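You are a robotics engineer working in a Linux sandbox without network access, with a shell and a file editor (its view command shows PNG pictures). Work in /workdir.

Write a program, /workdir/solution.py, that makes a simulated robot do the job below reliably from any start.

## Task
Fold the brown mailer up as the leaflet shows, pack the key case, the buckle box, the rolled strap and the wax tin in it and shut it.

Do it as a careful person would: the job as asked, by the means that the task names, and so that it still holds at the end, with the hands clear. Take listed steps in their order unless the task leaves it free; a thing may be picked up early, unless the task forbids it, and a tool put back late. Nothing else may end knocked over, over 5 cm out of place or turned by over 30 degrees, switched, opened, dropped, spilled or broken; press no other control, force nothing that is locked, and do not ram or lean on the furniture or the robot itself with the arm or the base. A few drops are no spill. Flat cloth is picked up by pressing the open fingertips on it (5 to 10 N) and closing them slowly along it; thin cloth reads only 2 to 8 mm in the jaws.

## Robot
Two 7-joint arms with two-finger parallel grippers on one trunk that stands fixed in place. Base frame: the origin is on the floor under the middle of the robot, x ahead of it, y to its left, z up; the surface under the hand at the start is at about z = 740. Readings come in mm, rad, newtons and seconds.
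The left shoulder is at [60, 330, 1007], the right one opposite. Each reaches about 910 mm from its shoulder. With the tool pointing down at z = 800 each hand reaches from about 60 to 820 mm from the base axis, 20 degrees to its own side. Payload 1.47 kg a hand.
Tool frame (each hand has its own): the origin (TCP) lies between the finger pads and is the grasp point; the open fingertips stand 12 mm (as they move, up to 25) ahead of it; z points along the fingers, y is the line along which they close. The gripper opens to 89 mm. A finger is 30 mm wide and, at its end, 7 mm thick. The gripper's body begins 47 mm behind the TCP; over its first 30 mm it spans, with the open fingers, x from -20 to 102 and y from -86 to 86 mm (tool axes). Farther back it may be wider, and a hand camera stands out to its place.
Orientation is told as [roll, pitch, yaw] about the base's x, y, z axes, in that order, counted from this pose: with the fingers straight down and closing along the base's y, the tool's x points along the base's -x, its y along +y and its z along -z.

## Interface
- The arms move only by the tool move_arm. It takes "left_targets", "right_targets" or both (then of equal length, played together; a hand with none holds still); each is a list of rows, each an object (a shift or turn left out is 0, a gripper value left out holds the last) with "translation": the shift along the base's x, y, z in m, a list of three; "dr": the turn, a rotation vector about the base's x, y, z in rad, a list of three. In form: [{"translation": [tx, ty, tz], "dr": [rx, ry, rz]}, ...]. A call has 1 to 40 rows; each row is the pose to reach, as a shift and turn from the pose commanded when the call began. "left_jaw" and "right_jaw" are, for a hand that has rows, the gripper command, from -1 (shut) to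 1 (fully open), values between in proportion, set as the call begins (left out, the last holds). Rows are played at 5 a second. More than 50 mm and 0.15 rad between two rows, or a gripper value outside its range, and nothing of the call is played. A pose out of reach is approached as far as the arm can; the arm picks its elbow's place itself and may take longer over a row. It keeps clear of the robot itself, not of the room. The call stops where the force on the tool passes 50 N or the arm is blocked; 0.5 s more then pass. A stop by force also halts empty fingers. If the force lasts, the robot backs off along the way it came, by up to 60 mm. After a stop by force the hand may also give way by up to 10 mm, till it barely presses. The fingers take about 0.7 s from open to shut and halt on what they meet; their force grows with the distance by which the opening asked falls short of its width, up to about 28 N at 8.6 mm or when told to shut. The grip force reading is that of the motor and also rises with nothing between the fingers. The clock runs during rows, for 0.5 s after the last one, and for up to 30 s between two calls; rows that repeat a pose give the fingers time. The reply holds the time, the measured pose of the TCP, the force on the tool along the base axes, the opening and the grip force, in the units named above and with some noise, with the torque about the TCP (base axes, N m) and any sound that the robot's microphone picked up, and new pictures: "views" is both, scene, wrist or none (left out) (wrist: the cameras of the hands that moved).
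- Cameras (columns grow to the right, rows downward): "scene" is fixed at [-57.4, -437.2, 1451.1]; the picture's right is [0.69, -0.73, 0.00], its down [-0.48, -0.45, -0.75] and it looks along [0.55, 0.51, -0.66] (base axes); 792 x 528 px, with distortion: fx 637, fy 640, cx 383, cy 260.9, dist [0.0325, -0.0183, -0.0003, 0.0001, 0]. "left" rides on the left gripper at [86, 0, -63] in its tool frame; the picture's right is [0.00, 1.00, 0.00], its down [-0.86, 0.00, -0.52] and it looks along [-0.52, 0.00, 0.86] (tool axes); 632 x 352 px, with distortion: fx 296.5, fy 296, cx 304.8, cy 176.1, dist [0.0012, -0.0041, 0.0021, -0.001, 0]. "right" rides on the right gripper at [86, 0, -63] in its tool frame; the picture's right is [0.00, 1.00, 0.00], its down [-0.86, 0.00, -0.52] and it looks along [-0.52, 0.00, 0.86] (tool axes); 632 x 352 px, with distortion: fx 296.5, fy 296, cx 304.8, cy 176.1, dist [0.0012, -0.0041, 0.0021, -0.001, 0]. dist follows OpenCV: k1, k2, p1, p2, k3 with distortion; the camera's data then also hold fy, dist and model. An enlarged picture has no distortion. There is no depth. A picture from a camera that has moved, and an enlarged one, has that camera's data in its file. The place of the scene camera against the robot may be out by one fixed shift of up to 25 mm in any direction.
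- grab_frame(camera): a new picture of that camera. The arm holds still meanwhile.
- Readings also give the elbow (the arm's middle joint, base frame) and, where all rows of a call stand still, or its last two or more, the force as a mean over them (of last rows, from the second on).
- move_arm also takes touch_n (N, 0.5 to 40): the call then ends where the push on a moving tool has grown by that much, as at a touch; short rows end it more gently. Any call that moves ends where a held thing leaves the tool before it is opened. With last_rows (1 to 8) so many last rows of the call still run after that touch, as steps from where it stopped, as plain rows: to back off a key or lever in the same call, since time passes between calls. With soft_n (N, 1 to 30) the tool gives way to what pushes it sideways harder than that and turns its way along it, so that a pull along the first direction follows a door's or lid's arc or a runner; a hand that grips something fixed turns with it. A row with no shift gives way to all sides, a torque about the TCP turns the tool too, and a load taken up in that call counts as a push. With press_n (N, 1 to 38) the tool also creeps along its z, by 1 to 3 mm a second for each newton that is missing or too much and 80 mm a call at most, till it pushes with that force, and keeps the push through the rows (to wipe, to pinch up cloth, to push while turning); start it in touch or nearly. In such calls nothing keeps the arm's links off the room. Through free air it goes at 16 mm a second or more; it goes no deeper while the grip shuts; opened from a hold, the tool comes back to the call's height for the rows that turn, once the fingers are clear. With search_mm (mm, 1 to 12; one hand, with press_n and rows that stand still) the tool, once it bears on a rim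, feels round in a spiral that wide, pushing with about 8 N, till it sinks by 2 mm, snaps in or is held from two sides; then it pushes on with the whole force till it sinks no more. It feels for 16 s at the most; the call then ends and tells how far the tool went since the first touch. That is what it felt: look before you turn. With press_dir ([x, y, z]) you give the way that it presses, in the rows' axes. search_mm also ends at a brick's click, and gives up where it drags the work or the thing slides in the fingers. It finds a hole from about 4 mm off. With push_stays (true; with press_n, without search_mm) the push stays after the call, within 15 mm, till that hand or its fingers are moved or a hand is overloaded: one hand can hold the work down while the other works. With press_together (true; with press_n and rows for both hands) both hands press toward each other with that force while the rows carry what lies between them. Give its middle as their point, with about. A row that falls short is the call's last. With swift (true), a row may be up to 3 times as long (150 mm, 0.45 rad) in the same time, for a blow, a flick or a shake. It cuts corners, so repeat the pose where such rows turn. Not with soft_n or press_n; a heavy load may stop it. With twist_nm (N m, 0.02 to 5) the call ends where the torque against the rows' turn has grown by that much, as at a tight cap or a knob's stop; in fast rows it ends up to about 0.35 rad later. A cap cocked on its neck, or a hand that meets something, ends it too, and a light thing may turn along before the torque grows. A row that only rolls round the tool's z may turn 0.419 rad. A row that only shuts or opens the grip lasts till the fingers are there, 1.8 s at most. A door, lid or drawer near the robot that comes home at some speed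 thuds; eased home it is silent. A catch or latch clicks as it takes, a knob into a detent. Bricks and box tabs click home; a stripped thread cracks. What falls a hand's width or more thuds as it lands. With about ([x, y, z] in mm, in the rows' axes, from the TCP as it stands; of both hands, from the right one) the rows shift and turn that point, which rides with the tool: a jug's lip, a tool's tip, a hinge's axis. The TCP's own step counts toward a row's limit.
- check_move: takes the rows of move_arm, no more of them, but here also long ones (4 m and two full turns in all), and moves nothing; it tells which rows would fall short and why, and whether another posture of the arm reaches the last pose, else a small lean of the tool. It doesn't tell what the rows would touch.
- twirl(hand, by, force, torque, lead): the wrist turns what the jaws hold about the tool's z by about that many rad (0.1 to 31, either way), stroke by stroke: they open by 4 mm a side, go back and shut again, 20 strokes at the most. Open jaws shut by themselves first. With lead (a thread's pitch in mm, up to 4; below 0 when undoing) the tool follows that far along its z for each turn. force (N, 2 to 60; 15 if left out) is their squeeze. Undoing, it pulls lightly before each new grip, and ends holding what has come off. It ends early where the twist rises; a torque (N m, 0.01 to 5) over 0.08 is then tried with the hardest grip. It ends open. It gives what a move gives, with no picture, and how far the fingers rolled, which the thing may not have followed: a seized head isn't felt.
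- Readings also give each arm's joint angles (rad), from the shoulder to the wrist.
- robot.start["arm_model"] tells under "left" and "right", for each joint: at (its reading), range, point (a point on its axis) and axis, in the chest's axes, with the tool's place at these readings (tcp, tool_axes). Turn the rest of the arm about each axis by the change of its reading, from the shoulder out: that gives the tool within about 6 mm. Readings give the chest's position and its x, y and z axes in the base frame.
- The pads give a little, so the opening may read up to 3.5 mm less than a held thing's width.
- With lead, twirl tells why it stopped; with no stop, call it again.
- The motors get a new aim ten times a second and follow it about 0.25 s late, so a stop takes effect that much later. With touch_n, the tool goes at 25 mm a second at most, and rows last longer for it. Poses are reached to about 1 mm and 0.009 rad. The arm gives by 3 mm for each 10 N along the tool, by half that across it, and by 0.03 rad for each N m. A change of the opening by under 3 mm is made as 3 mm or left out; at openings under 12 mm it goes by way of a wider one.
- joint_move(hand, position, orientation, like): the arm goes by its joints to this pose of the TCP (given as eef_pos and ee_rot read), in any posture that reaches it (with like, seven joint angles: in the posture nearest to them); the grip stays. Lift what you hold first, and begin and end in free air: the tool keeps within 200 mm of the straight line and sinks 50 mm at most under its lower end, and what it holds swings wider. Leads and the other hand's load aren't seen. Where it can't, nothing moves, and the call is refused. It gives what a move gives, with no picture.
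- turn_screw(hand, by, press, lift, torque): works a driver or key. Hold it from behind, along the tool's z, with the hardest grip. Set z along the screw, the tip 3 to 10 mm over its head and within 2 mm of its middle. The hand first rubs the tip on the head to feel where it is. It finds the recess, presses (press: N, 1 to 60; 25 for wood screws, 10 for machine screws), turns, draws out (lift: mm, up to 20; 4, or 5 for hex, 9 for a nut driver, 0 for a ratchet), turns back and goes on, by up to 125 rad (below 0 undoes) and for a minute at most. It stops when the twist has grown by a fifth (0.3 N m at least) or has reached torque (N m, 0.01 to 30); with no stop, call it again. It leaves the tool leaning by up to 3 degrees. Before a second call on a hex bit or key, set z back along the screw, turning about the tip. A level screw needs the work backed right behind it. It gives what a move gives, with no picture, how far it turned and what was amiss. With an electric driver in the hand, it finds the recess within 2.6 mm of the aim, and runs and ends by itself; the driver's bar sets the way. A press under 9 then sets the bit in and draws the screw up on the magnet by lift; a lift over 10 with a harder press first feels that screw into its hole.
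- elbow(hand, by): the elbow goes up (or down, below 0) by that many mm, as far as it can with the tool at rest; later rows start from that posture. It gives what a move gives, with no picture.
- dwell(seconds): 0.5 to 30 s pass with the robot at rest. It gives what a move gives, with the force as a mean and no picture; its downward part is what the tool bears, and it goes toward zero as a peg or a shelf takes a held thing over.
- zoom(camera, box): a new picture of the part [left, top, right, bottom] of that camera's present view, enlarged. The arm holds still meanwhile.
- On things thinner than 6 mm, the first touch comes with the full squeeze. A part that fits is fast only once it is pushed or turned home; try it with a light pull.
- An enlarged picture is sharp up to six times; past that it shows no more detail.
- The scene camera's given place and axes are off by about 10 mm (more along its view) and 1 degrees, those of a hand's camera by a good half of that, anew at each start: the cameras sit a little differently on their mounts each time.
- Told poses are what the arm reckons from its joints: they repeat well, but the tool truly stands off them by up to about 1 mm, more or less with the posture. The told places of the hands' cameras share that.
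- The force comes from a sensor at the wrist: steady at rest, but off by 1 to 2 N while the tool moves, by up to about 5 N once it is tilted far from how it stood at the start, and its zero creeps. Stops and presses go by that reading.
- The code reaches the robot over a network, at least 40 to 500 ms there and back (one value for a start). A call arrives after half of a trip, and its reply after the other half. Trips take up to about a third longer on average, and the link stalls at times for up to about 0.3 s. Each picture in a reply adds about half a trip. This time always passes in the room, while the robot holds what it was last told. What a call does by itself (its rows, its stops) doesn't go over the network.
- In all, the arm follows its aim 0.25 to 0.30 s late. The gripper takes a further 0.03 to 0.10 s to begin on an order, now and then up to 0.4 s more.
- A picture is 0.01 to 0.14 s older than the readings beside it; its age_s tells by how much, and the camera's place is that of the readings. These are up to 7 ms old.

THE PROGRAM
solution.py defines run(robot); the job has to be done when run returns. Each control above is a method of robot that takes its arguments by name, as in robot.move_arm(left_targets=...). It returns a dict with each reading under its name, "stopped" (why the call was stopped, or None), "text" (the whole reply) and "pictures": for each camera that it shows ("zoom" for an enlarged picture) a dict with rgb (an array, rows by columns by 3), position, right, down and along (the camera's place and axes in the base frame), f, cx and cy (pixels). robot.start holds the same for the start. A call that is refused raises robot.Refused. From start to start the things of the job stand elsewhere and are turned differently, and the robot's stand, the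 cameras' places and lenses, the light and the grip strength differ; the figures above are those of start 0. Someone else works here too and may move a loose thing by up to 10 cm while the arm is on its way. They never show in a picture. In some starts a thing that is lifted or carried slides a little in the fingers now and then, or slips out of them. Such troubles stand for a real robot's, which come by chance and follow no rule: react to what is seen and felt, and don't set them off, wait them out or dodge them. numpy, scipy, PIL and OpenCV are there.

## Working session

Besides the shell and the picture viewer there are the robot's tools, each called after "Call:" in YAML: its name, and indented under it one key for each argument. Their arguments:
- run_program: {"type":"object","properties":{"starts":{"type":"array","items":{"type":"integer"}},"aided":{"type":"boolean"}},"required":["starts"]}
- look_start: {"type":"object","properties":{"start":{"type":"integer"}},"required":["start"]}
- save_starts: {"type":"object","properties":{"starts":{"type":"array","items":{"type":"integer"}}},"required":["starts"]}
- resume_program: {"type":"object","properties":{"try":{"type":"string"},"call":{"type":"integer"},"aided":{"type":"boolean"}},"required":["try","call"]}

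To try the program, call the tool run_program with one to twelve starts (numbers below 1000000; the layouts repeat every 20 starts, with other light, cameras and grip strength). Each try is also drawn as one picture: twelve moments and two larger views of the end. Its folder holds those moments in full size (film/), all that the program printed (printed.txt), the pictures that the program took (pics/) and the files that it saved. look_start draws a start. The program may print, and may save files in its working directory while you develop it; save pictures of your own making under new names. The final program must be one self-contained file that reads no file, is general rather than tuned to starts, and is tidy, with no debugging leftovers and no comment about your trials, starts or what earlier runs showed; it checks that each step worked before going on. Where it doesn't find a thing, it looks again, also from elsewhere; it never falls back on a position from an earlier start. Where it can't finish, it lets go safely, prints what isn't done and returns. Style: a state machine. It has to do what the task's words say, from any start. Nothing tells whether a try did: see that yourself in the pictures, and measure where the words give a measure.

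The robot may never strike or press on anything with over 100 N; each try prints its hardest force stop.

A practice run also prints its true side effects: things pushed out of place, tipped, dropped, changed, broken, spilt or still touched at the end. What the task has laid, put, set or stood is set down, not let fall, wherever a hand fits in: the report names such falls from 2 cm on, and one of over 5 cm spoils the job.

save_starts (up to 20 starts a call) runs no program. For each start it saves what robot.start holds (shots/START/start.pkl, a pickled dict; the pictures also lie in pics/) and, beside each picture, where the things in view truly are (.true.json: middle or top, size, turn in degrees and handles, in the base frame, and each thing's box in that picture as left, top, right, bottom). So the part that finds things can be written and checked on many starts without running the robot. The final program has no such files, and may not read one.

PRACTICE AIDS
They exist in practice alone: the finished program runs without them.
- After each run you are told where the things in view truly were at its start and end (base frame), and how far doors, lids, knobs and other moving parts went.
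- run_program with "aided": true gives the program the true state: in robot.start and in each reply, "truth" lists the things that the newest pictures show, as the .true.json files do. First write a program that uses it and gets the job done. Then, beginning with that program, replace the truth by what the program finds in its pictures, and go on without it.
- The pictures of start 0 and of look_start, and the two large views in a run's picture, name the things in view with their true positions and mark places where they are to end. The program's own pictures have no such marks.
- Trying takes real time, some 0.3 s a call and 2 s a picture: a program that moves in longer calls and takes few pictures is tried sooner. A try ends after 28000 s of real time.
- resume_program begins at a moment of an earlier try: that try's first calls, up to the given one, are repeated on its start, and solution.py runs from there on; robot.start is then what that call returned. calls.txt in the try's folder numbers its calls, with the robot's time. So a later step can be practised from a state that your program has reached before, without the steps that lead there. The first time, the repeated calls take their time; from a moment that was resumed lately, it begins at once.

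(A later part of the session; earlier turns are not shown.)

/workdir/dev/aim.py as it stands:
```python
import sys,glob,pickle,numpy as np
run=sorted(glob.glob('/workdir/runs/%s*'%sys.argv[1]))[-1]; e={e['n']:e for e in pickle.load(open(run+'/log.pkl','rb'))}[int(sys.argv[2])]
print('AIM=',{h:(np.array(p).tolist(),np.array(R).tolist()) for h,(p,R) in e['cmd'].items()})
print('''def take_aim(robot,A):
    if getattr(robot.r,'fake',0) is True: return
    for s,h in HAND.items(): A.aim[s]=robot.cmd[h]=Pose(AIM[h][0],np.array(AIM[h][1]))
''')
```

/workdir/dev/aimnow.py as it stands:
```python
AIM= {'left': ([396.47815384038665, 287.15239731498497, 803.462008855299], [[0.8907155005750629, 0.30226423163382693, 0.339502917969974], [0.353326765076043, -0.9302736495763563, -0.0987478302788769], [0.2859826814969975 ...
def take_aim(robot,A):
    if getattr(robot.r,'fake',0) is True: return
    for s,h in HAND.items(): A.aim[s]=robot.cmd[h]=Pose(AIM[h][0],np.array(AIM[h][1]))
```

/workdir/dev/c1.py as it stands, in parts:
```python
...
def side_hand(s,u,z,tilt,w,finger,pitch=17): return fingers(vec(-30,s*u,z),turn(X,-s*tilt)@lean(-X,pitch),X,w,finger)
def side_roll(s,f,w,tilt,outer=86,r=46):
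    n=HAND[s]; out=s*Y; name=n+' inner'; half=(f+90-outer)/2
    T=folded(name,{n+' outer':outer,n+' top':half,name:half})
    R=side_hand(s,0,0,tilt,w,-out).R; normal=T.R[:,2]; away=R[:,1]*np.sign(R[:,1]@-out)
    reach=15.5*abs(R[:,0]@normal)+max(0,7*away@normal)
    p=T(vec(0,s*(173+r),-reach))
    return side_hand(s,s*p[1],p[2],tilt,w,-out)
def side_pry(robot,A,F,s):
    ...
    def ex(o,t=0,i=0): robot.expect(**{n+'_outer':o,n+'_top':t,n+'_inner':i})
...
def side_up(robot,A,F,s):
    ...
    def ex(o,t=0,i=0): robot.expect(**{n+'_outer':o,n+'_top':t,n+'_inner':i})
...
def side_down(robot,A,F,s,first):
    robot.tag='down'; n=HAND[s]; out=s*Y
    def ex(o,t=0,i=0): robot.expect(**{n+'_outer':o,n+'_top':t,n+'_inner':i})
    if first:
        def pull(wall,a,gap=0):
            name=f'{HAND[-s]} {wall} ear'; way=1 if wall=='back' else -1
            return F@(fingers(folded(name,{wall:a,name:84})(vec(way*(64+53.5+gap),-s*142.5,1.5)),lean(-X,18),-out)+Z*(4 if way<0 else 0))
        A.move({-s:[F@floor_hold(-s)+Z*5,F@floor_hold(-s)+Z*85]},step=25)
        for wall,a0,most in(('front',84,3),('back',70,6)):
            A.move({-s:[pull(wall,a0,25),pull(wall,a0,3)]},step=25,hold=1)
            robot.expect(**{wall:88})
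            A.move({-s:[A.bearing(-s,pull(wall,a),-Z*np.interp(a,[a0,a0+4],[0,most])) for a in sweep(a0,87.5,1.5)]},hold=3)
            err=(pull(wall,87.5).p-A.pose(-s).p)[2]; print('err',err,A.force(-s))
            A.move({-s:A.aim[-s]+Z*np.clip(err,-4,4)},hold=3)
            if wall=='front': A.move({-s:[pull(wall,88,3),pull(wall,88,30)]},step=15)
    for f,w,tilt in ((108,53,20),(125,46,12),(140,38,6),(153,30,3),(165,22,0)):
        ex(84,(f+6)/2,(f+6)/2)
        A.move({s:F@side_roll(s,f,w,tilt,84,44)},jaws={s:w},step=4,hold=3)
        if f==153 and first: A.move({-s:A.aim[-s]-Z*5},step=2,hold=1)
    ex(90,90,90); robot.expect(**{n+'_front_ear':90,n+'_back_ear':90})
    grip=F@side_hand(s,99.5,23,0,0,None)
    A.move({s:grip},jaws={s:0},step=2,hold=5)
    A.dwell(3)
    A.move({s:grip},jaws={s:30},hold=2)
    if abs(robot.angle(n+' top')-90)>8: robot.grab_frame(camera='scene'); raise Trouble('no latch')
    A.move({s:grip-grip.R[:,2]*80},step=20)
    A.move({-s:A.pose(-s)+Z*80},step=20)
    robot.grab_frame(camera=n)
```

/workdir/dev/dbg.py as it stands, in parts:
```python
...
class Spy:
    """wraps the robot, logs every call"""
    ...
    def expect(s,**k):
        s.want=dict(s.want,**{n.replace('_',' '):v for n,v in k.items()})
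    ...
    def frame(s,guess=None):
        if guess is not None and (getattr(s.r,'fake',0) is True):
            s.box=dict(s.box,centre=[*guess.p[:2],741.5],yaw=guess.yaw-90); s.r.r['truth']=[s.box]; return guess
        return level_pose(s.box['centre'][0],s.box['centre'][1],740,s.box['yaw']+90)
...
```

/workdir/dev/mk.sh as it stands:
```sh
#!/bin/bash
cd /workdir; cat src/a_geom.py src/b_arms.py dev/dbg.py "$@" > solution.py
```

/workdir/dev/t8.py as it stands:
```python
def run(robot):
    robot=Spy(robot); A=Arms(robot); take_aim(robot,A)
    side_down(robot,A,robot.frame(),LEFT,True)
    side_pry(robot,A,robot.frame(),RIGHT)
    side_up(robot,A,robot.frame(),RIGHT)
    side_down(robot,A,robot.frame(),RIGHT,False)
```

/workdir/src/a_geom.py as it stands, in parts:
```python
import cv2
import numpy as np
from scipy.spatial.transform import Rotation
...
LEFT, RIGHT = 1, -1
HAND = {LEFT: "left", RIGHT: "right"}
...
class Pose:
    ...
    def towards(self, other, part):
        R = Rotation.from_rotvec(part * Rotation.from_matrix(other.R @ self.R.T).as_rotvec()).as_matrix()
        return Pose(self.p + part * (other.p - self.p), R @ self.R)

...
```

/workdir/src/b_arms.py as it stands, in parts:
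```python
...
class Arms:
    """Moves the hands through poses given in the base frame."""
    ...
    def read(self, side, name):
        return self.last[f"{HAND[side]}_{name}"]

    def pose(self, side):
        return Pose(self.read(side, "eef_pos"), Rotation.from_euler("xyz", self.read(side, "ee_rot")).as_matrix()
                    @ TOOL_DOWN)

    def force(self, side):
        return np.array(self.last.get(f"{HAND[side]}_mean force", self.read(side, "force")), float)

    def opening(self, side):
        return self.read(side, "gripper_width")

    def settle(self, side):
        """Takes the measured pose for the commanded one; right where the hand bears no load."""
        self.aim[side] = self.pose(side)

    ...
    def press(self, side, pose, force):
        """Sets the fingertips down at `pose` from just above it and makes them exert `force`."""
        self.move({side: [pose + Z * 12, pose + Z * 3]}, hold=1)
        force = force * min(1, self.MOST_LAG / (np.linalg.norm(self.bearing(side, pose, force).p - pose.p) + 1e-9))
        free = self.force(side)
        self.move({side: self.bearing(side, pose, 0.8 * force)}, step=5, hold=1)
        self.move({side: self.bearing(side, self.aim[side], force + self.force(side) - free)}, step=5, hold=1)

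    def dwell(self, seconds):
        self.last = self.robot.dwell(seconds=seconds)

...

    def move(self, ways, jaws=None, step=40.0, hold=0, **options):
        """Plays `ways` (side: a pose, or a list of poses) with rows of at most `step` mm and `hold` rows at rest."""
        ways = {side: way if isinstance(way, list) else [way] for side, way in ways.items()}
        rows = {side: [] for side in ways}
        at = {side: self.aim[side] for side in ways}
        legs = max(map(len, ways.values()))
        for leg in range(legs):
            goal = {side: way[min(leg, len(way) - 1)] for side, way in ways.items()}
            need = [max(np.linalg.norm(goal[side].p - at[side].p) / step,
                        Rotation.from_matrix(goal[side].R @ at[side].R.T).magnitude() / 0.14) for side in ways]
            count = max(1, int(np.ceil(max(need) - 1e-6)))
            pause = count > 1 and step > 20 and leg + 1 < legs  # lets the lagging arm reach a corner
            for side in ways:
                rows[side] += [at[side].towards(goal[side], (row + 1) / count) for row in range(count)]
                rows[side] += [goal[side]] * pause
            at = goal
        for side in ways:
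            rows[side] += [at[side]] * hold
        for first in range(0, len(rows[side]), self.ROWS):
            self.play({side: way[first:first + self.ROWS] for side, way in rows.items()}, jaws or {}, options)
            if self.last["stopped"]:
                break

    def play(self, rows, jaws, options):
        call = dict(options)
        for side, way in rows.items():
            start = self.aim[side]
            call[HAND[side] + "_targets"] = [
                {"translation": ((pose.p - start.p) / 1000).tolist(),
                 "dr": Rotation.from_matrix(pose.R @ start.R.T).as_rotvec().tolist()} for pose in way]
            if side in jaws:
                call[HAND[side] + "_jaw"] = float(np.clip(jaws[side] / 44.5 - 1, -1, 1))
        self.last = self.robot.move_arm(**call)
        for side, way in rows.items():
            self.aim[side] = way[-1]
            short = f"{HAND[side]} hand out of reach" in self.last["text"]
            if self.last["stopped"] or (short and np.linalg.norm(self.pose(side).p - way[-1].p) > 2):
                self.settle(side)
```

Call:
resume_program:
  try: "044_start11"
  call: 129
  aided: true

```text
start 11: the program ran to its end; ended at 386 s after 16 calls; force stops 0; side effects: mailer is still touched; picture: runs/045_start11/film.png
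truly, at the start (base frame, mm): brown mailer middle [425.0, 232.0, 741.0], turned -107.0 degrees; key case middle [456.0, -230.0, 758.0], turned 82.0 degrees; brown mailer inside top [428.0, 231.0, 743.0], turned -107.0 degrees; buckle box middle [547.0, -245.0, 759.0], turned 82.0 degrees; rolled strap middle [560.0, -149.0, 759.0], turned 82.0 degrees; wax tin middle [470.0, -130.0, 758.0], turned 82.0 degrees; spares board middle [513.0, -195.0, 744.0], turned 82.0 degrees; brown mailer back wall middle [516.0, 203.0, 741.0], turned to -0.0 degrees (shut 90.0, open 0.0); brown mailer right outer wall middle [384.0, 103.0, 741.0], turned to 0.0 degrees (shut 90.0, open 0.0); brown mailer front wall middle [334.0, 261.0, 741.0], turned to 0.0 degrees (shut 90.0, open 0.0); brown mailer right back ear middle [476.0, 81.0, 741.0], turned to 0.0 degrees (shut 90.0, open 0.0); brown mailer right front ear middle [296.0, 138.0, 741.0], turned to -0.0 degrees (shut 90.0, open 0.0); brown mailer right wall top middle [374.0, 70.0, 741.0], turned to 0.0 degrees (shut 90.0, open 0.0); brown mailer left outer wall middle [465.0, 361.0, 741.0], turned to 0.0 degrees (shut 90.0, open 0.0); brown mailer right inner wall middle [363.0, 37.0, 741.0], turned to 0.0 degrees (shut 90.0, open 0.0); brown mailer left back ear middle [553.0, 326.0, 741.0], turned to 0.0 degrees (shut 90.0, open 0.0)
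truly, at the end (base frame, mm): brown mailer middle [463.0, 210.0, 741.0], turned -72.0 degrees; key case middle [456.0, -230.0, 758.0], turned 82.0 degrees; brown mailer inside top [466.0, 211.0, 743.0], turned -72.0 degrees; buckle box middle [547.0, -245.0, 759.0], turned 82.0 degrees; rolled strap middle [560.0, -149.0, 759.0], turned 82.0 degrees; brown mailer left front ear middle [397.0, 294.0, 773.0], turned to 89.6 degrees (shut 90.0, open 0.0); brown mailer left wall top middle [432.0, 305.0, 806.0], turned to 73.5 degrees (shut 90.0, open 0.0); brown mailer left inner wall middle [433.0, 301.0, 775.0], turned to 105.6 degrees (shut 90.0, open 0.0); brown mailer left outer wall middle [431.0, 308.0, 773.0], turned to 89.8 degrees (shut 90.0, open 0.0); brown mailer front wall middle [400.0, 189.0, 773.0], turned to 87.3 degrees (shut 90.0, open 0.0); brown mailer left back ear middle [469.0, 317.0, 775.0], turned to 89.6 degrees (shut 90.0, open 0.0); brown mailer back wall middle [527.0, 231.0, 773.0], turned to 83.6 degrees (shut 90.0, open 0.0); brown mailer right front ear middle [460.0, 97.0, 773.0], turned to 77.7 degrees (shut 90.0, open 0.0); brown mailer right back ear middle [533.0, 122.0, 775.0], turned to 79.3 degrees (shut 90.0, open 0.0); brown mailer right outer wall middle [504.0, 81.0, 742.0], turned to 0.7 degrees (shut 90.0, open 0.0); brown mailer lid middle [537.0, 234.0, 866.0], turned to -0.1 degrees (shut 90.0, open 0.0)
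truly, parts that move: brown mailer back wall turns from 90 (shut) to 0 (open) degrees: -0 at the start, -0 to 91.3 on the way, 83.6 at the end; brown mailer right outer wall turns from 90 (shut) to 0 (open) degrees: 0 at the start, 0 to 2.2 on the way, 0.7 at the end; brown mailer front wall turns from 90 (shut) to 0 (open) degrees: 0 at the start, 0 to 87.3 on the way, 87.3 at the end; brown mailer right back ear turns from 90 (shut) to 0 (open) degrees: 0 at the start, 0 to 81.6 on the way, 79.3 at the end; brown mailer right front ear turns from 90 (shut) to 0 (open) degrees: -0 at the start, -0 to 79.5 on the way, 77.7 at the end; brown mailer right wall top turns from 90 (shut) to 0 (open) degrees: 0 at the start, 0 to 0 on the way, 0 at the end; brown mailer left outer wall turns from 90 (shut) to 0 (open) degrees: 0 at the start, 0 to 90.9 on the way, 89.8 at the end; brown mailer right inner wall turns from 90 (shut) to 0 (open) degrees: 0 at the start, 0 to 0.4 on the way, 0.4 at the end
0 t353  L[0 -2 1]w46 R[-1 0 4]w0 (462,210,-0) 18/0 LFE=89 LT=85 LI=42 LO=86 RBE=80 RFE=78 LBE=89 front=87 back=91
1 t356  L[-1 -1 1]w46 R[-0 0 0]w0 (461,211,-0) 18/0 LT=87 LI=39 back=86
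    [87.3, 86.3, 86.8, 87.1, 39.4] 45.6 0.5 [-31.4  88.9  40.7]
2 t357  L[-2 -1 2]w46 R[-0 0 0]w0 (461,211,-0) 18/0 
3 t359  L[-1 -1 1]w46 R[-2 -1 20]w0 (461,211,-0) 18/0 
4 t360  L[-0 -1 1]w46 R[-0 1 26]w0 (461,211,-0) 18/0 
    [87.3, 86.2, 86.8, 87.5, 38.5] 45.9 0.6 [-31.4  88.9  40.9]
5 t362  L[-1 4 5]w40 R[-0 1 26]w0 (461,211,-0) 18/0 LT=94 LI=43 LO=90 LBE=93
    [87.3, 85.5, 90.4, 93.8, 42.7] 39.7 3.1 [-30.1  86.4  33.4]
6 t363  L[-1 5 5]w33 R[-0 0 26]w0 (461,211,-0) 18/0 LT=96 LI=52
    [87.3, 85.8, 90.4, 96.0, 52.1] 32.9 3.1 [-30.1  89.4  29.4]
7 t366  L[-0 1 2]w28 R[-0 0 26]w0 (461,211,-0) 18/0 LT=98 LI=59 LBE=90 STOP stopped in row 7 (left hand): the held thing left the tool; the commanded pose is now the measured one
    [87.3, 85.8, 89.8, 97.7, 59.1] 27.6 1.6 [-30.   92.3  24.8]
8 t368  L[-2 -1 2]w24 R[0 -0 2]w0 (462,210,-0) 18/0 LT=96 LI=66
    [87.3, 85.5, 89.3, 95.6, 65.9] 23.6 8.4 [-29.3  93.7  25.2]
9 t370  L[-0 -2 0]w22 R[-0 1 2]w0 (462,210,0) 18/0 LT=90 LI=74
    [87.3, 85.0, 89.0, 89.7, 74.5] 21.7 18.5 [-29.   95.   25.6]
10 t372  L[-0 -2 -0]w19 R[-1 1 3]w0 (462,211,0) 17/0 LT=81 LI=87
    [87.3, 84.0, 89.0, 81.1, 87.0] 18.9 18.3 [-28.6  97.2  27.1]
11 t374  L[-1 -0 -4]w10 R[-1 0 5]w0 (461,210,2) 18/1 LT=70 LI=110
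    [87.3, 83.4, 90.0, 69.8, 110.3] 9.6 24.6 [-29.9 100.4  31.5]
12 t376  L[-0 -2 -6]w10 R[-1 1 6]w0 (461,212,4) 18/2 
    [87.3, 83.4, 90.0, 69.1, 110.9] 9.6 24.8 [-30.3 100.9  35.2]
13 t380  L[-0 -2 -6]w10 R[-1 1 6]w0 (461,212,4) 18/2 
    [87.3, 83.4, 90.0, 69.1, 110.9] 9.6 24.5 [-30.3 100.9  35.2]
14 t382  L[-3 2 4]w9 R[1 -1 3]w0 (463,209,-0) 18/0 LT=71 LI=109 RO=1
    [87.3, 83.5, 90.0, 70.8, 109.3] 9.3 24.1 [-29.   99.7  26.9]
15 t384  L[-1 -0 -1]w16 R[0 -1 3]w0 (463,210,-0) 18/0 LI=107
    [87.3, 83.6, 89.8, 72.3, 106.7] 16.4 0.1 [-29.2  99.7  26.9]
    [87.3, 83.6, 89.8, 73.5, 105.6] 36.3 0.1 [-29.2  99.7  26.9]
```

```bash
cd /workdir; python3 - <<'E'
s=open('src/b_arms.py').read()
a=s.index("        for first in range(0, len(rows[side]), self.ROWS):"); b=s.index("    def play(")
s=s[:a]+'''        first, count = 0, len(rows[side])
        while first < count:
            aims = dict(self.aim)
            self.play({side: way[first:first + self.ROWS] for side, way in rows.items()}, jaws or {}, options)
            stopped = self.last["stopped"]
            if stopped and "held thing left" in stopped and not carrying:
                # Card that brushed both fingers was taken for a load: take up the rows and the pushes again.
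                first += int(re.search(r"row (\\d+)", stopped).group(1)) - 1
                for side in HAND:
                    way = rows.get(side, [aims[side]] * count)
                    rows[side] = [self.aim[side].towards(way[first], part / 4) for part in (1, 2, 3)] + way[first:]
                first, count = 0, len(rows[side])
            elif stopped:
                break
            else:
                first += self.ROWS

'''+s[b:]
s=s.replace("step=40.0, hold=0, **options","step=40.0, hold=0, carrying=False, **options")
s=s.replace('''            if self.last["stopped"] or (short and np.linalg.norm(self.pose(side).p - way[-1].p) > 2):
                self.settle(side)
''','''            if short and np.linalg.norm(self.pose(side).p - way[-1].p) > 2:
                self.settle(side)
        if self.last["stopped"]:
            for side in HAND:
                self.settle(side)
''')
open('src/b_arms.py','w').write(s)
s=open('src/a_geom.py').read()
s=s.replace("import cv2\n","import re\n\nimport cv2\n",1)
open('src/a_geom.py','w').write(s)

s=open('dev/c1.py').read()
a=s.index("    for f,w,tilt in ((108")
s=s[:a]+'''    def show(): print('   ',[robot.ang.get(k) for k in('front','back',n+' outer',n+' top',n+' inner')],A.opening(s),A.read(s,'finger_force'))
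    for f,w,tilt in ((108,53,20),(125,46,12),(140,40,6),(150,34,0)):
        ex(84,(f+6)/2,(f+6)/2)
        A.move({s:F@side_roll(s,f,w,tilt,85,46)},jaws={s:w},step=4,hold=3)
    show(); ex(90,90,90); robot.expect(**{n+'_front_ear':90,n+'_back_ear':90})
    A.move({s:F@side_hand(s,93,25,0,0,None)},jaws={s:26},step=2,hold=3); show()
    for u,z in ((96,26),(98,28),(99.5,30),(99.5,32)):
        A.move({s:F@side_hand(s,u,z,0,0,None)},jaws={s:0},step=1,hold=6); show()
        if A.opening(s)<11: break
    A.move({s:F@side_hand(s,99.5,23,0,0,None)},step=2,hold=8); show()
    side_seat(robot,A,F,s)
def side_seat(robot,A,F,s):
    n=HAND[s]
    def show(): print('   ',[robot.ang.get(k) for k in('front','back',n+' outer',n+' top',n+' inner')],A.opening(s),A.read(s,'finger_force'))
    grip=F@side_hand(s,99.5,26,0,0,None)
    A.move({s:grip},jaws={s:30},hold=2); show()
    top=F@side_hand(s,98,68+4.5,0,0,None)
    A.move({s:top+Z*16},step=15,hold=1); show()
    A.move({s:top+Z*14},jaws={s:0},hold=1)
    A.press(s,top,-Z*22); show()
    A.dwell(2); show()
    A.move({s:[top+Z*5,top+Z*60]},step=20); show()
    A.move({-s:[A.pose(-s)+Z*8,A.pose(-s)+Z*90]},step=20); show()
'''
s=s.replace("+Z*(4 if way<0 else 0))","+Z*(4 if way<0 else 2.5))")
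s=s.replace('''            err=(pull(wall,87.5).p-A.pose(-s).p)[2]; print('err',err,A.force(-s))
            A.move({-s:A.aim[-s]+Z*np.clip(err,-4,4)},hold=3)
''','')
open('dev/c1.py','w').write(s)
open('dev/t8.py','w').write('''def run(robot):
    robot=Spy(robot); A=Arms(robot); take_aim(robot,A)
    side_seat(robot,A,robot.frame(),LEFT)
    side_pry(robot,A,robot.frame(),RIGHT)
    side_up(robot,A,robot.frame(),RIGHT)
    side_down(robot,A,robot.frame(),RIGHT,False)
''')
E
python3 dev/aim.py 045 16 > dev/aimnow.py; dev/mk.sh dev/c1.py dev/aimnow.py dev/t8.py; python3 dev/fake.py 11 045 16 2>&1 | grep -v "^    \|^ a\|^miss"| tail -22; grep -n "" runs/045_start11/calls.txt | tail -2
```

```text
0 t386  L[-1 -0 -1]w36 R[0 -1 3]w0 (463,210,-0) 18/0 LFE=90 LT=74 LI=106 LO=90 RBE=79 RFE=78 LBE=90 front=87 back=84
left min [-0.7, -0.7, -0.3, 2.4, 0.1, 0.1, -0.2] max [0.2, 0.3, 0.9, 2.9, 0.8, 0.9, 2.1]
right min [0.1, 0.2, -0.5, 1.6, -0.0, 0.2, -0.6] max [1.3, 0.8, 0.5, 2.2, 1.1, 1.0, 1.9]
t 487
29 up L.palm/l inner 3@1; L.palm/l top 3@1
31 up R.rib/r inner -3@23
33 up R.palm/r inner -8@19; R.rib/r inner 1@1
34 down R.palm/r inner -16@3
35 down R.inlink/r inner -1@2; R.body/r inner 2@2
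36 down R.inlink/r inner -5@2; R.body/r inner -2@2; R.camera/r inner 1@2; R.inlink/r top 3@1
37 down R.palm/r inner -10@1; R.inlink/r inner -8@1; R.body/r inner -3@1; R.inlink/r top -1@1; R.link/r inner 0@1; R.inlink/r outer 2@1; R.camera/r inner 2@1
38 down R.palm/r inner -16@3; R.inlink/r inner -8@1; R.body/r inner -7@5; R.camera/r inner -4@5; R.inlink/r top -3@1; R.link/r inner -1@1; R.inlink/r outer -1@1
39 down R.inlink/r inner -7@2; R.inlink/r top -7@2; R.link/r inner -5@2; R.link/r top -4@2; R.rib/r outer -3@2; R.rib/r top -3@2; R.rib/r inner -2@2
40 down R.body/r inner -9@3; R.camera/r inner -5@3; R.inlink/r inner -4@1; R.inlink/r top -4@1; R.link/r inner -3@1; R.inlink/r outer -2@3; R.link/r top -2@1
41 down R.body/r inner -6@1; R.camera/r inner -3@1
43 down R.inlink/r inner -4@1; R.link/r inner -1@1; R.rib/r inner 0@1
44 down R.link/r inner -2@2
144:144 384.4 s move_arm
145:145 386.2 s move_arm
```

Call:
resume_program:
  try: "045_start11"
  call: 145
  aided: true

```text
start 11: the program ran to its end; ended at 486 s after 51 calls; force stops 0; side effects: none; picture: runs/046_start11/film.png
truly, at the start (base frame, mm): brown mailer middle [425.0, 232.0, 741.0], turned -107.0 degrees; key case middle [456.0, -230.0, 758.0], turned 82.0 degrees; brown mailer inside top [428.0, 231.0, 743.0], turned -107.0 degrees; buckle box middle [547.0, -245.0, 759.0], turned 82.0 degrees; rolled strap middle [560.0, -149.0, 759.0], turned 82.0 degrees; wax tin middle [470.0, -130.0, 758.0], turned 82.0 degrees; spares board middle [513.0, -195.0, 744.0], turned 82.0 degrees; brown mailer back wall middle [516.0, 203.0, 741.0], turned to -0.0 degrees (shut 90.0, open 0.0); brown mailer right outer wall middle [384.0, 103.0, 741.0], turned to 0.0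 degrees (shut 90.0, open 0.0); brown mailer front wall middle [334.0, 261.0, 741.0], turned to 0.0 degrees (shut 90.0, open 0.0); brown mailer right back ear middle [476.0, 81.0, 741.0], turned to 0.0 degrees (shut 90.0, open 0.0); brown mailer right front ear middle [296.0, 138.0, 741.0], turned to -0.0 degrees (shut 90.0, open 0.0); brown mailer right wall top middle [374.0, 70.0, 741.0], turned to 0.0 degrees (shut 90.0, open 0.0); brown mailer left outer wall middle [465.0, 361.0, 741.0], turned to 0.0 degrees (shut 90.0, open 0.0); brown mailer right inner wall middle [363.0, 37.0, 741.0], turned to 0.0 degrees (shut 90.0, open 0.0); brown mailer left back ear middle [553.0, 326.0, 741.0], turned to 0.0 degrees (shut 90.0, open 0.0)
truly, at the end (base frame, mm): brown mailer middle [458.0, 211.0, 741.0], turned -72.0 degrees; key case middle [456.0, -230.0, 758.0], turned 82.0 degrees; brown mailer inside top [462.0, 212.0, 743.0], turned -72.0 degrees; buckle box middle [547.0, -245.0, 759.0], turned 82.0 degrees; rolled strap middle [560.0, -149.0, 759.0], turned 82.0 degrees; wax tin middle [470.0, -130.0, 758.0], turned 82.0 degrees; brown mailer left wall top middle [426.0, 306.0, 805.0], turned to 87.2 degrees (shut 90.0, open 0.0); brown mailer lid middle [520.0, 232.0, 867.0], turned to 0.0 degrees (shut 90.0, open 0.0); brown mailer left lid wing middle [483.0, 341.0, 868.0], turned to 1.1 degrees (shut 90.0, open 0.0); brown mailer left inner wall middle [427.0, 303.0, 774.0], turned to 92.2 degrees (shut 90.0, open 0.0); brown mailer right wall top middle [489.0, 116.0, 805.0], turned to 88.6 degrees (shut 90.0, open 0.0); brown mailer left outer wall middle [425.0, 309.0, 773.0], turned to 89.6 degrees (shut 90.0, open 0.0); brown mailer left front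 ear middle [392.0, 295.0, 772.0], turned to 89.6 degrees (shut 90.0, open 0.0); brown mailer left back ear middle [460.0, 317.0, 772.0], turned to 89.6 degrees (shut 90.0, open 0.0); brown mailer right lid wing middle [556.0, 122.0, 868.0], turned to 0.0 degrees (shut 90.0, open 0.0); brown mailer front wall middle [397.0, 191.0, 773.0], turned to 89.4 degrees (shut 90.0, open 0.0)
truly, parts that move: brown mailer back wall turns from 90 (shut) to 0 (open) degrees: -0 at the start, -0 to 91.3 on the way, 89.4 at the end; brown mailer right outer wall turns from 90 (shut) to 0 (open) degrees: 0 at the start, 0 to 90.4 on the way, 89.6 at the end; brown mailer front wall turns from 90 (shut) to 0 (open) degrees: 0 at the start, 0 to 89.4 on the way, 89.4 at the end; brown mailer right back ear turns from 90 (shut) to 0 (open) degrees: 0 at the start, 0 to 90 on the way, 89.6 at the end; brown mailer right front ear turns from 90 (shut) to 0 (open) degrees: -0 at the start, -0 to 90 on the way, 89.6 at the end; brown mailer right wall top turns from 90 (shut) to 0 (open) degrees: 0 at the start, -0.3 to 99 on the way, 88.6 at the end; brown mailer left outer wall turns from 90 (shut) to 0 (open) degrees: 0 at the start, 0 to 90.4 on the way, 89.6 at the end; brown mailer right inner wall turns from 90 (shut) to 0 (open) degrees: 0 at the start, 0 to 109.1 on the way, 90.7 at the end
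62,210,-0) 18/0 
miss -0.6 [6.1 2.  0.4]
20 t422 pry L[1 -1 30]w0 R[-6 0 -1]w0 (462,210,-0) 18/0 RO=4
 a 3 grip 6.2 lift 1.0 extra 3.1
21 t424 pry L[2 -1 30]w0 R[-6 -0 -1]w0 (462,210,-0) 18/0 RO=8
 a 7 grip 6.5 lift 1.3 extra 2.7
22 t426 pry L[2 -1 30]w0 R[-5 0 -1]w0 (462,210,-0) 18/0 RO=13 RT=3
 a 13 grip 4.7 lift 1.5 extra 1.9
23 t428 pry L[2 -1 30]w0 R[-5 -0 -1]w0 (462,210,-0) 18/0 RO=21
 a 22 grip 5.3 lift 1.7 extra 3.1
24 t430 pry L[2 -1 30]w0 R[-5 -0 -2]w0 (462,211,-0) 18/0 RO=30 RT=6 RI=5
 a 33 grip 5.2 lift 2.0 extra 3.5
25 t432 pry L[2 -1 30]w0 R[-5 -0 -2]w0 (462,211,-0) 18/0 RFE=82 RBE=82 RO=39
 a 42 grip 5.1 lift 1.5 extra 3.7
27 t438 pry L[2 -1 30]w0 R[0 0 0]w0 (462,211,-0) 18/0 RFE=80 RO=16 RT=0 RI=1
28 t440 pry L[-1 -1 -0]w0 R[-0 0 -0]w0 (459,211,-0) 18/0 
30 t443 up L[-2 0 22]w0 R[-0 0 0]w0 (459,211,-0) 18/0 
31 t444 up L[-1 -0 24]w0 R[-0 0 0]w0 (459,211,-0) 18/0 
32 t449 up L[-1 -0 24]w0 R[0 -1 0]w0 (459,211,-0) 18/0 RFE=89 RBE=89 RO=81 RT=7 RI=6
33 t450 up L[-1 -0 24]w0 R[-1 -1 0]w60 (459,211,-0) 18/0 RO=83 RT=5 RI=5
34 t455 up L[-1 -0 24]w0 R[-0 -1 2]w60 (459,211,-0) 18/0 RO=90 RT=66 RI=12
35 t457 down L[-1 -0 24]w0 R[0 0 2]w54 (459,211,-0) 18/0 RT=91
36 t458 down L[-1 -0 24]w0 R[1 0 3]w46 (459,211,-0) 18/0 RT=99 RI=23
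37 t460 down L[-1 -0 24]w0 R[0 1 3]w40 (459,211,-0) 18/0 RI=42
38 t462 down L[-1 -0 24]w0 R[-1 2 2]w34 (459,211,-0) 18/0 RI=53
    [88.1, 87.8, 89.8, 98.9, 52.9] 34.4 1.5
39 t463 down L[-1 -0 24]w0 R[0 2 2]w26 (459,211,-0) 18/0 RI=61
    [88.1, 87.8, 89.7, 98.8, 61.0] 26.0 0.7
40 t466 down L[-1 -0 24]w0 R[1 2 1]w16 (459,211,-0) 18/0 RT=74 RI=97
    [88.1, 87.8, 89.4, 74.4, 97.1] 16.1 24.7
41 t468 down L[-1 -0 24]w0 R[1 -2 -1]w10 (459,211,0) 18/0 RT=71 RI=109
    [87.6, 87.4, 90.0, 71.0, 109.1] 9.6 25.0
42 t471 down L[-1 -0 23]w0 R[-4 -3 6]w10 (459,211,-0) 18/0 
    [87.6, 87.5, 90.1, 71.2, 109.0] 9.6 25.2
43 t472 down L[-1 -0 24]w0 R[-0 0 -0]w30 (459,211,-0) 18/0 RT=77 RI=102
    [87.7, 87.5, 89.7, 76.9, 102.3] 30.4 0.0
    [87.8, 87.5, 89.7, 77.5, 101.7] 30.4 0.1
47 t478 down L[-1 0 24]w0 R[-1 0 15]w0 (459,211,-0) 18/0 front=89 back=89 RT=83 RI=97 heard: click, click
48 t479 down L[-0 -1 22]w0 R[1 1 21]w0 (459,211,-0) 18/0 RT=88 RI=92
    [89.4, 89.4, 90.0, 88.3, 91.5] 0.0 19.1
    [89.4, 89.4, 90.0, 88.6, 91.5] 0.0 19.1
50 t484 down L[-1 0 24]w0 R[-0 0 -0]w0 (459,211,-0) 18/0 
    [89.4, 89.4, 89.6, 88.6, 90.7] 0.0 18.7
51 t486 down L[-1 -1 -1]w0 R[-0 0 -0]w0 (458,211,-0) 18/0 
    [89.4, 89.4, 89.6, 88.6, 90.7] 0.0 18.7
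```

```bash
cd /workdir; head -24 runs/046_start11/printed.txt | cut -c1-150; ls runs/046_start11/film; wc -l runs/046_start11/calls.txt
```

```text
0 t386  L[-1 -0 -1]w36 R[0 -1 3]w0 (463,210,-0) 18/0 LT=74 LI=106 LO=90 front=87 back=84 RFE=78 RBE=79
    [87.3, 83.6, 89.7, 74.2, 104.9] 30.4 0.0
    [87.3, 83.6, 89.7, 74.6, 104.5] 30.4 0.0
5 t393  L[-2 0 15]w0 R[0 0 2]w0 (463,210,-0) 18/0 LT=80 LI=99 back=86 heard: click, click
6 t394  L[-1 -1 20]w0 R[0 0 2]w0 (463,210,-0) 18/0 LT=87 LI=93 back=88
    [88.0, 87.6, 89.7, 87.0, 93.4] 0.0 19.0
    [88.0, 87.6, 89.7, 87.1, 93.3] 0.0 19.0
8 t398  L[-1 -0 -1]w0 R[-1 0 3]w0 (462,210,-0) 18/0 
    [88.0, 87.6, 89.5, 87.1, 92.2] 0.0 18.5
9 t400  L[-1 -0 -1]w0 R[-0 0 -0]w0 (462,210,-0) 18/0 
    [88.0, 87.6, 89.5, 87.1, 92.2] 0.0 18.5
15 t414 pry L[-1 1 27]w0 R[-0 0 0]w0 (462,210,-0) 18/0 
16 t414 pry L[1 -1 30]w0 R[-0 0 0]w0 (462,210,-0) 18/0 
18 t418 pry L[1 -1 31]w0 R[-3 -0 -0]w0 (462,210,-0) 18/0 
miss 2.3 [3.1 1.5 0.5]
19 t420 pry L[1 -1 30]w0 R[-6 0 -0]w0 (462,210,-0) 18/0 
miss -0.6 [6.1 2.  0.4]
20 t422 pry L[1 -1 30]w0 R[-6 0 -1]w0 (462,210,-0) 18/0 RO=4
 a 3 grip 6.2 lift 1.0 extra 3.1
21 t424 pry L[2 -1 30]w0 R[-6 -0 -1]w0 (462,210,-0) 18/0 RO=8
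 a 7 grip 6.5 lift 1.3 extra 2.7
22 t426 pry L[2 -1 30]w0 R[-5 0 -1]w0 (462,210,-0) 18/0 RO=13 RT=3
 a 13 grip 4.7 lift 1.5 extra 1.9
23 t428 pry L[2 -1 30]w0 R[-5 -0 -1]w0 (462,210,-0) 18/0 RO=21
00_351s.png
01_372s.png
02_372s.png
03_392s.png
04_414s.png
05_414s.png
06_436s.png
07_436s.png
08_460s.png
09_486s.png
10_486s.png
11_486s.png
196 runs/046_start11/calls.txt
```

View /workdir/runs/046_start11/film.png

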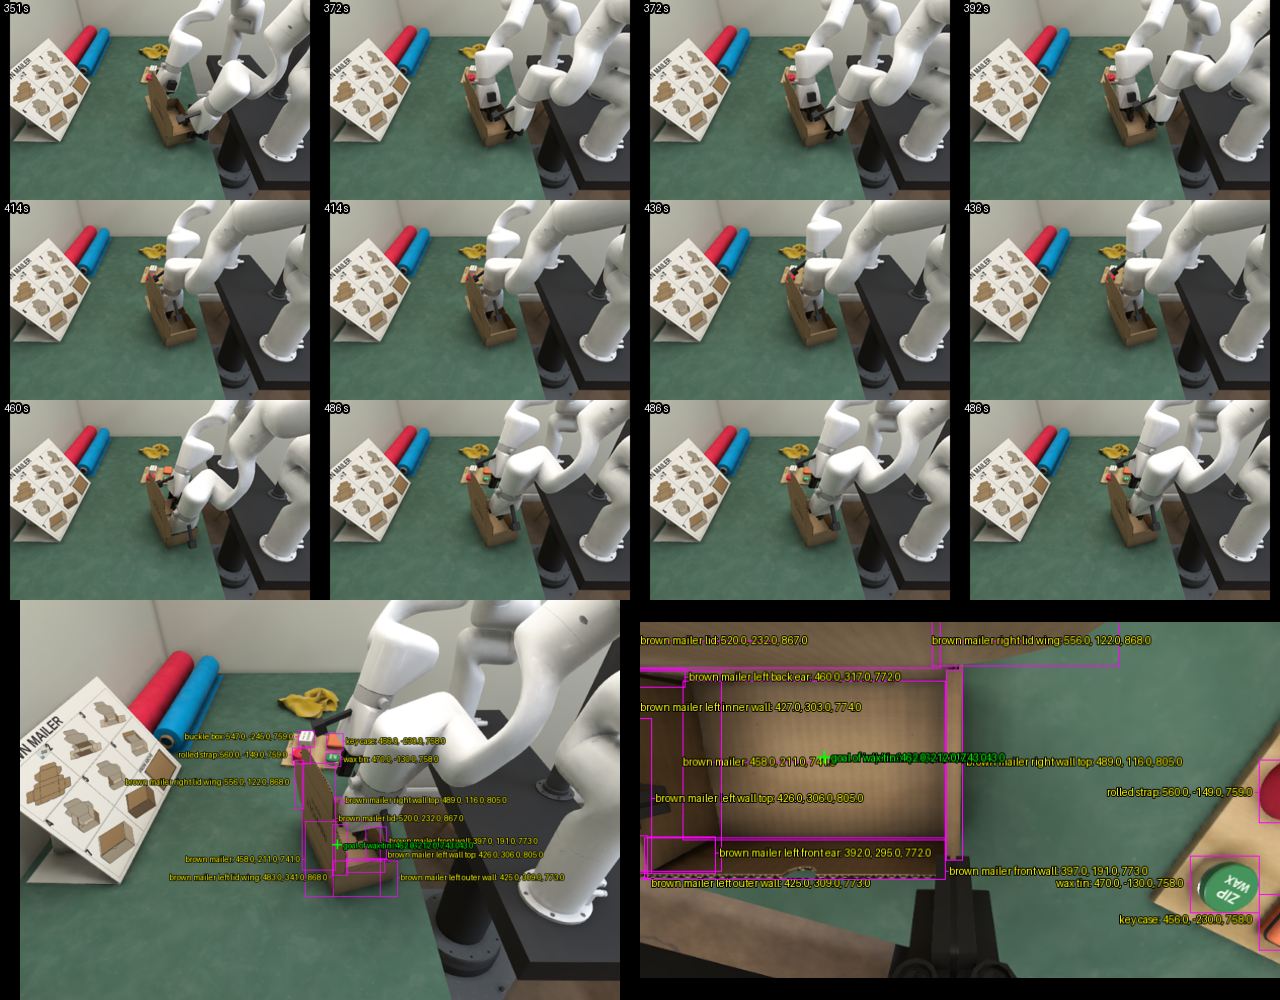

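```bash
cd /workdir; python3 - <<'E'
import pickle
L=pickle.load(open('/workdir/runs/046_start11/log.pkl','rb'))
for k,v in L[-1]['things'].items(): print(v)
st=pickle.load(open('/workdir/shots/11/start.pkl','rb'))
print(st['arm_model']['right']['range'],st['arm_model']['left']['range'])
print(L[-1]['text'])
import json,glob
for n in range(20):
    D={}
    for f in glob.glob(f'/workdir/shots/{n}/pics/*.true.json'):
        for t in json.load(open(f))['things']: D[t['name']]=t
    print(n,[(k[:3],[int(x) for x in D[k]['centre'][:2]],int(D[k]['yaw'])) for k in('brown mailer','spares board','key case','buckle box','rolled strap','wax tin') if k in D])
E
```

```text
{'name': 'brown mailer inside', 'top': [466.0, 212.0, 743.0], 'size': [162.0, 101.0], 'yaw': -72.0}
{'name': 'buckle box', 'centre': [547.0, -245.0, 759.0], 'size': [60.0, 40.0, 20.0], 'yaw': 82.0, 'tilt': 0, 'foot_top_z': [749.0, 769.0]}
{'name': 'rolled strap', 'centre': [560.0, -149.0, 759.0], 'size': [52.0, 52.0, 20.0], 'yaw': 82.0, 'tilt': 0, 'foot_top_z': [749.0, 769.0]}
{'name': 'spares board', 'centre': [513.0, -195.0, 744.0], 'size': [180.0, 190.0, 9.0], 'yaw': 82.0, 'tilt': 0, 'foot_top_z': [740.0, 749.0]}
[[-3.05433, 3.05433], [-2.02458, 2.05949], [-3.05433, 3.05433], [-0.05236, 3.15905], [-3.05433, 3.05433], [-1.65806, 3.10669], [-3.05433, 3.05433]] [[-3.05433, 3.05433], [-2.02458, 2.05949], [-3.05433, 3.05433], [-0.05236, 3.15905], [-3.05433, 3.05433], [-1.65806, 3.10669], [-3.05433, 3.05433]]
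t: 485.7
left_eef_pos: [437.5, 264.8, 861.3]
left_ee_rot: [0.007, -0.326, -1.26]
left_force: [-1.0, -1.2, -0.7]
left_moment: [0.14, -0.15, 0.05]
left_gripper_width: 0.0
left_finger_force: 18.3
left_joint angles: [-0.054, -0.182, 0.112, 2.611, 0.545, 0.656, 1.513]
left_elbow: [58.9, 323.8, 1304.9]
right_eef_pos: [454.2, 105.9, 896.2]
right_ee_rot: [0.002, 0.3, -2.829]
right_force: [-0.3, 0.0, -0.2]
right_moment: [0.0, -0.04, 0.0]
right_gripper_width: 0.0
right_finger_force: 18.7
right_joint angles: [1.347, 0.344, -0.506, 1.951, 0.002, 0.634, 0.572]
right_elbow: [116.1, -196.9, 1267.0]
left joints allow a turn about the tool's z of: [4.712, -1.571]
chest position: [-0.2, -0.0, 1006.9]
chest axes: [[1.0, 0.0, 0.0001], [0.0, 1.0, 0.0], [-0.0001, 0.0, 1.0]]
0 [('bro', [453, 189], -72), ('spa', [432, -280], -54), ('key', [448, -215], -54), ('buc', [373, -268], -54), ('rol', [430, -346], -54), ('wax', [508, -297], -54)]
1 [('bro', [551, 246], -128), ('spa', [597, -193], 160), ('key', [620, -257], 160), ('buc', [653, -171], 160), ('rol', [562, -138], 160), ('wax', [525, -223], 160)]
2 [('bro', [426, 134], -71), ('spa', [376, -288], 126), ('key', [360, -353], 126), ('buc', [435, -300], 126), ('rol', [378, -222], 126), ('wax', [300, -272], 126)]
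3 [('bro', [439, 241], -76), ('spa', [496, -204], 140), ('key', [495, -271], 140), ('buc', [556, -203], 140), ('rol', [482, -140], 140), ('wax', [418, -206], 140)]
4 [('bro', [400, 254], -88), ('spa', [333, -203], 13), ('key', [279, -162], 13), ('buc', [298, -252], 13), ('rol', [392, -230], 13), ('wax', [377, -139], 13)]
5 [('bro', [415, 307], -131), ('spa', [386, -193], -16), ('key', [359, -131], -16), ('buc', [331, -219], -16), ('rol', [424, -246], -16), ('wax', [456, -159], -16)]
6 [('bro', [449, 151], -97), ('spa', [584, -241], -171), ('key', [635, -285], -171), ('buc', [623, -194], -171), ('rol', [527, -209], -171), ('wax', [535, -301], -171)]
7 [('bro', [381, 316], -76), ('spa', [505, -162], -159), ('key', [564, -195], -159), ('buc', [533, -109], -159), ('rol', [442, -143], -159), ('wax', [470, -232], -159)]
8 [('bro', [403, 235], -115), ('spa', [410, -202], -87), ('key', [460, -157], -87), ('buc', [368, -159], -87), ('rol', [372, -256], -87), ('wax', [465, -258], -87)]
9 [('bro', [350, 283], -58), ('spa', [443, -139], -135), ('key', [510, -146], -135), ('buc', [447, -79], -135), ('rol', [378, -147], -135), ('wax', [439, -217], -135)]
10 [('bro', [382, 216], -94), ('spa', [529, -174], 96), ('key', [482, -222], 96), ('buc', [574, -214], 96), ('rol', [563, -118], 96), ('wax', [471, -122], 96)]
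11 [('bro', [425, 232], -107), ('spa', [513, -195], 82), ('key', [456, -230], 82), ('buc', [547, -245], 82), ('rol', [560, -149], 82), ('wax', [470, -130], 82)]
12 [('bro', [392, 213], -108), ('spa', [404, -181], -13), ('key', [374, -121], -13), ('buc', [351, -210], -13), ('rol', [446, -231], -13), ('wax', [472, -143], -13)]
13 [('bro', [380, 258], -98), ('spa', [495, -215], 7), ('key', [446, -169], 7), ('buc', [456, -260], 7), ('rol', [552, -248], 7), ('wax', [546, -156], 7)]
14 [('bro', [410, 285], -60), ('spa', [502, -136], -166), ('key', [557, -175], -166), ('buc', [536, -86], -166), ('rol', [442, -110], -166), ('wax', [459, -200], -166)]
15 [('bro', [317, 176], -93), ('key', [453, -264], -162), ('buc', [427, -176], -162), ('rol', [335, -205], -162), ('wax', [357, -294], -162)]
16 [('bro', [445, 118], -111), ('key', [446, -235], -84), ('buc', [354, -242], -84), ('rol', [364, -339], -84), ('wax', [456, -336], -84)]
17 [('bro', [435, 246], -127), ('spa', [410, -150], -10), ('key', [377, -91], -10), ('buc', [358, -181], -10), ('rol', [454, -199], -10), ('wax', [476, -109], -10)]
18 [('bro', [332, 289], -91), ('spa', [382, -122], -109), ('key', [445, -98], -109), ('buc', [358, -67], -109), ('rol', [328, -159], -109), ('wax', [413, -194], -109)]
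19 [('bro', [550, 254], -84), ('spa', [555, -223], -127), ('key', [623, -220], -127), ('buc', [550, -163], -127), ('rol', [492, -241], -127), ('wax', [562, -301], -127)]
```

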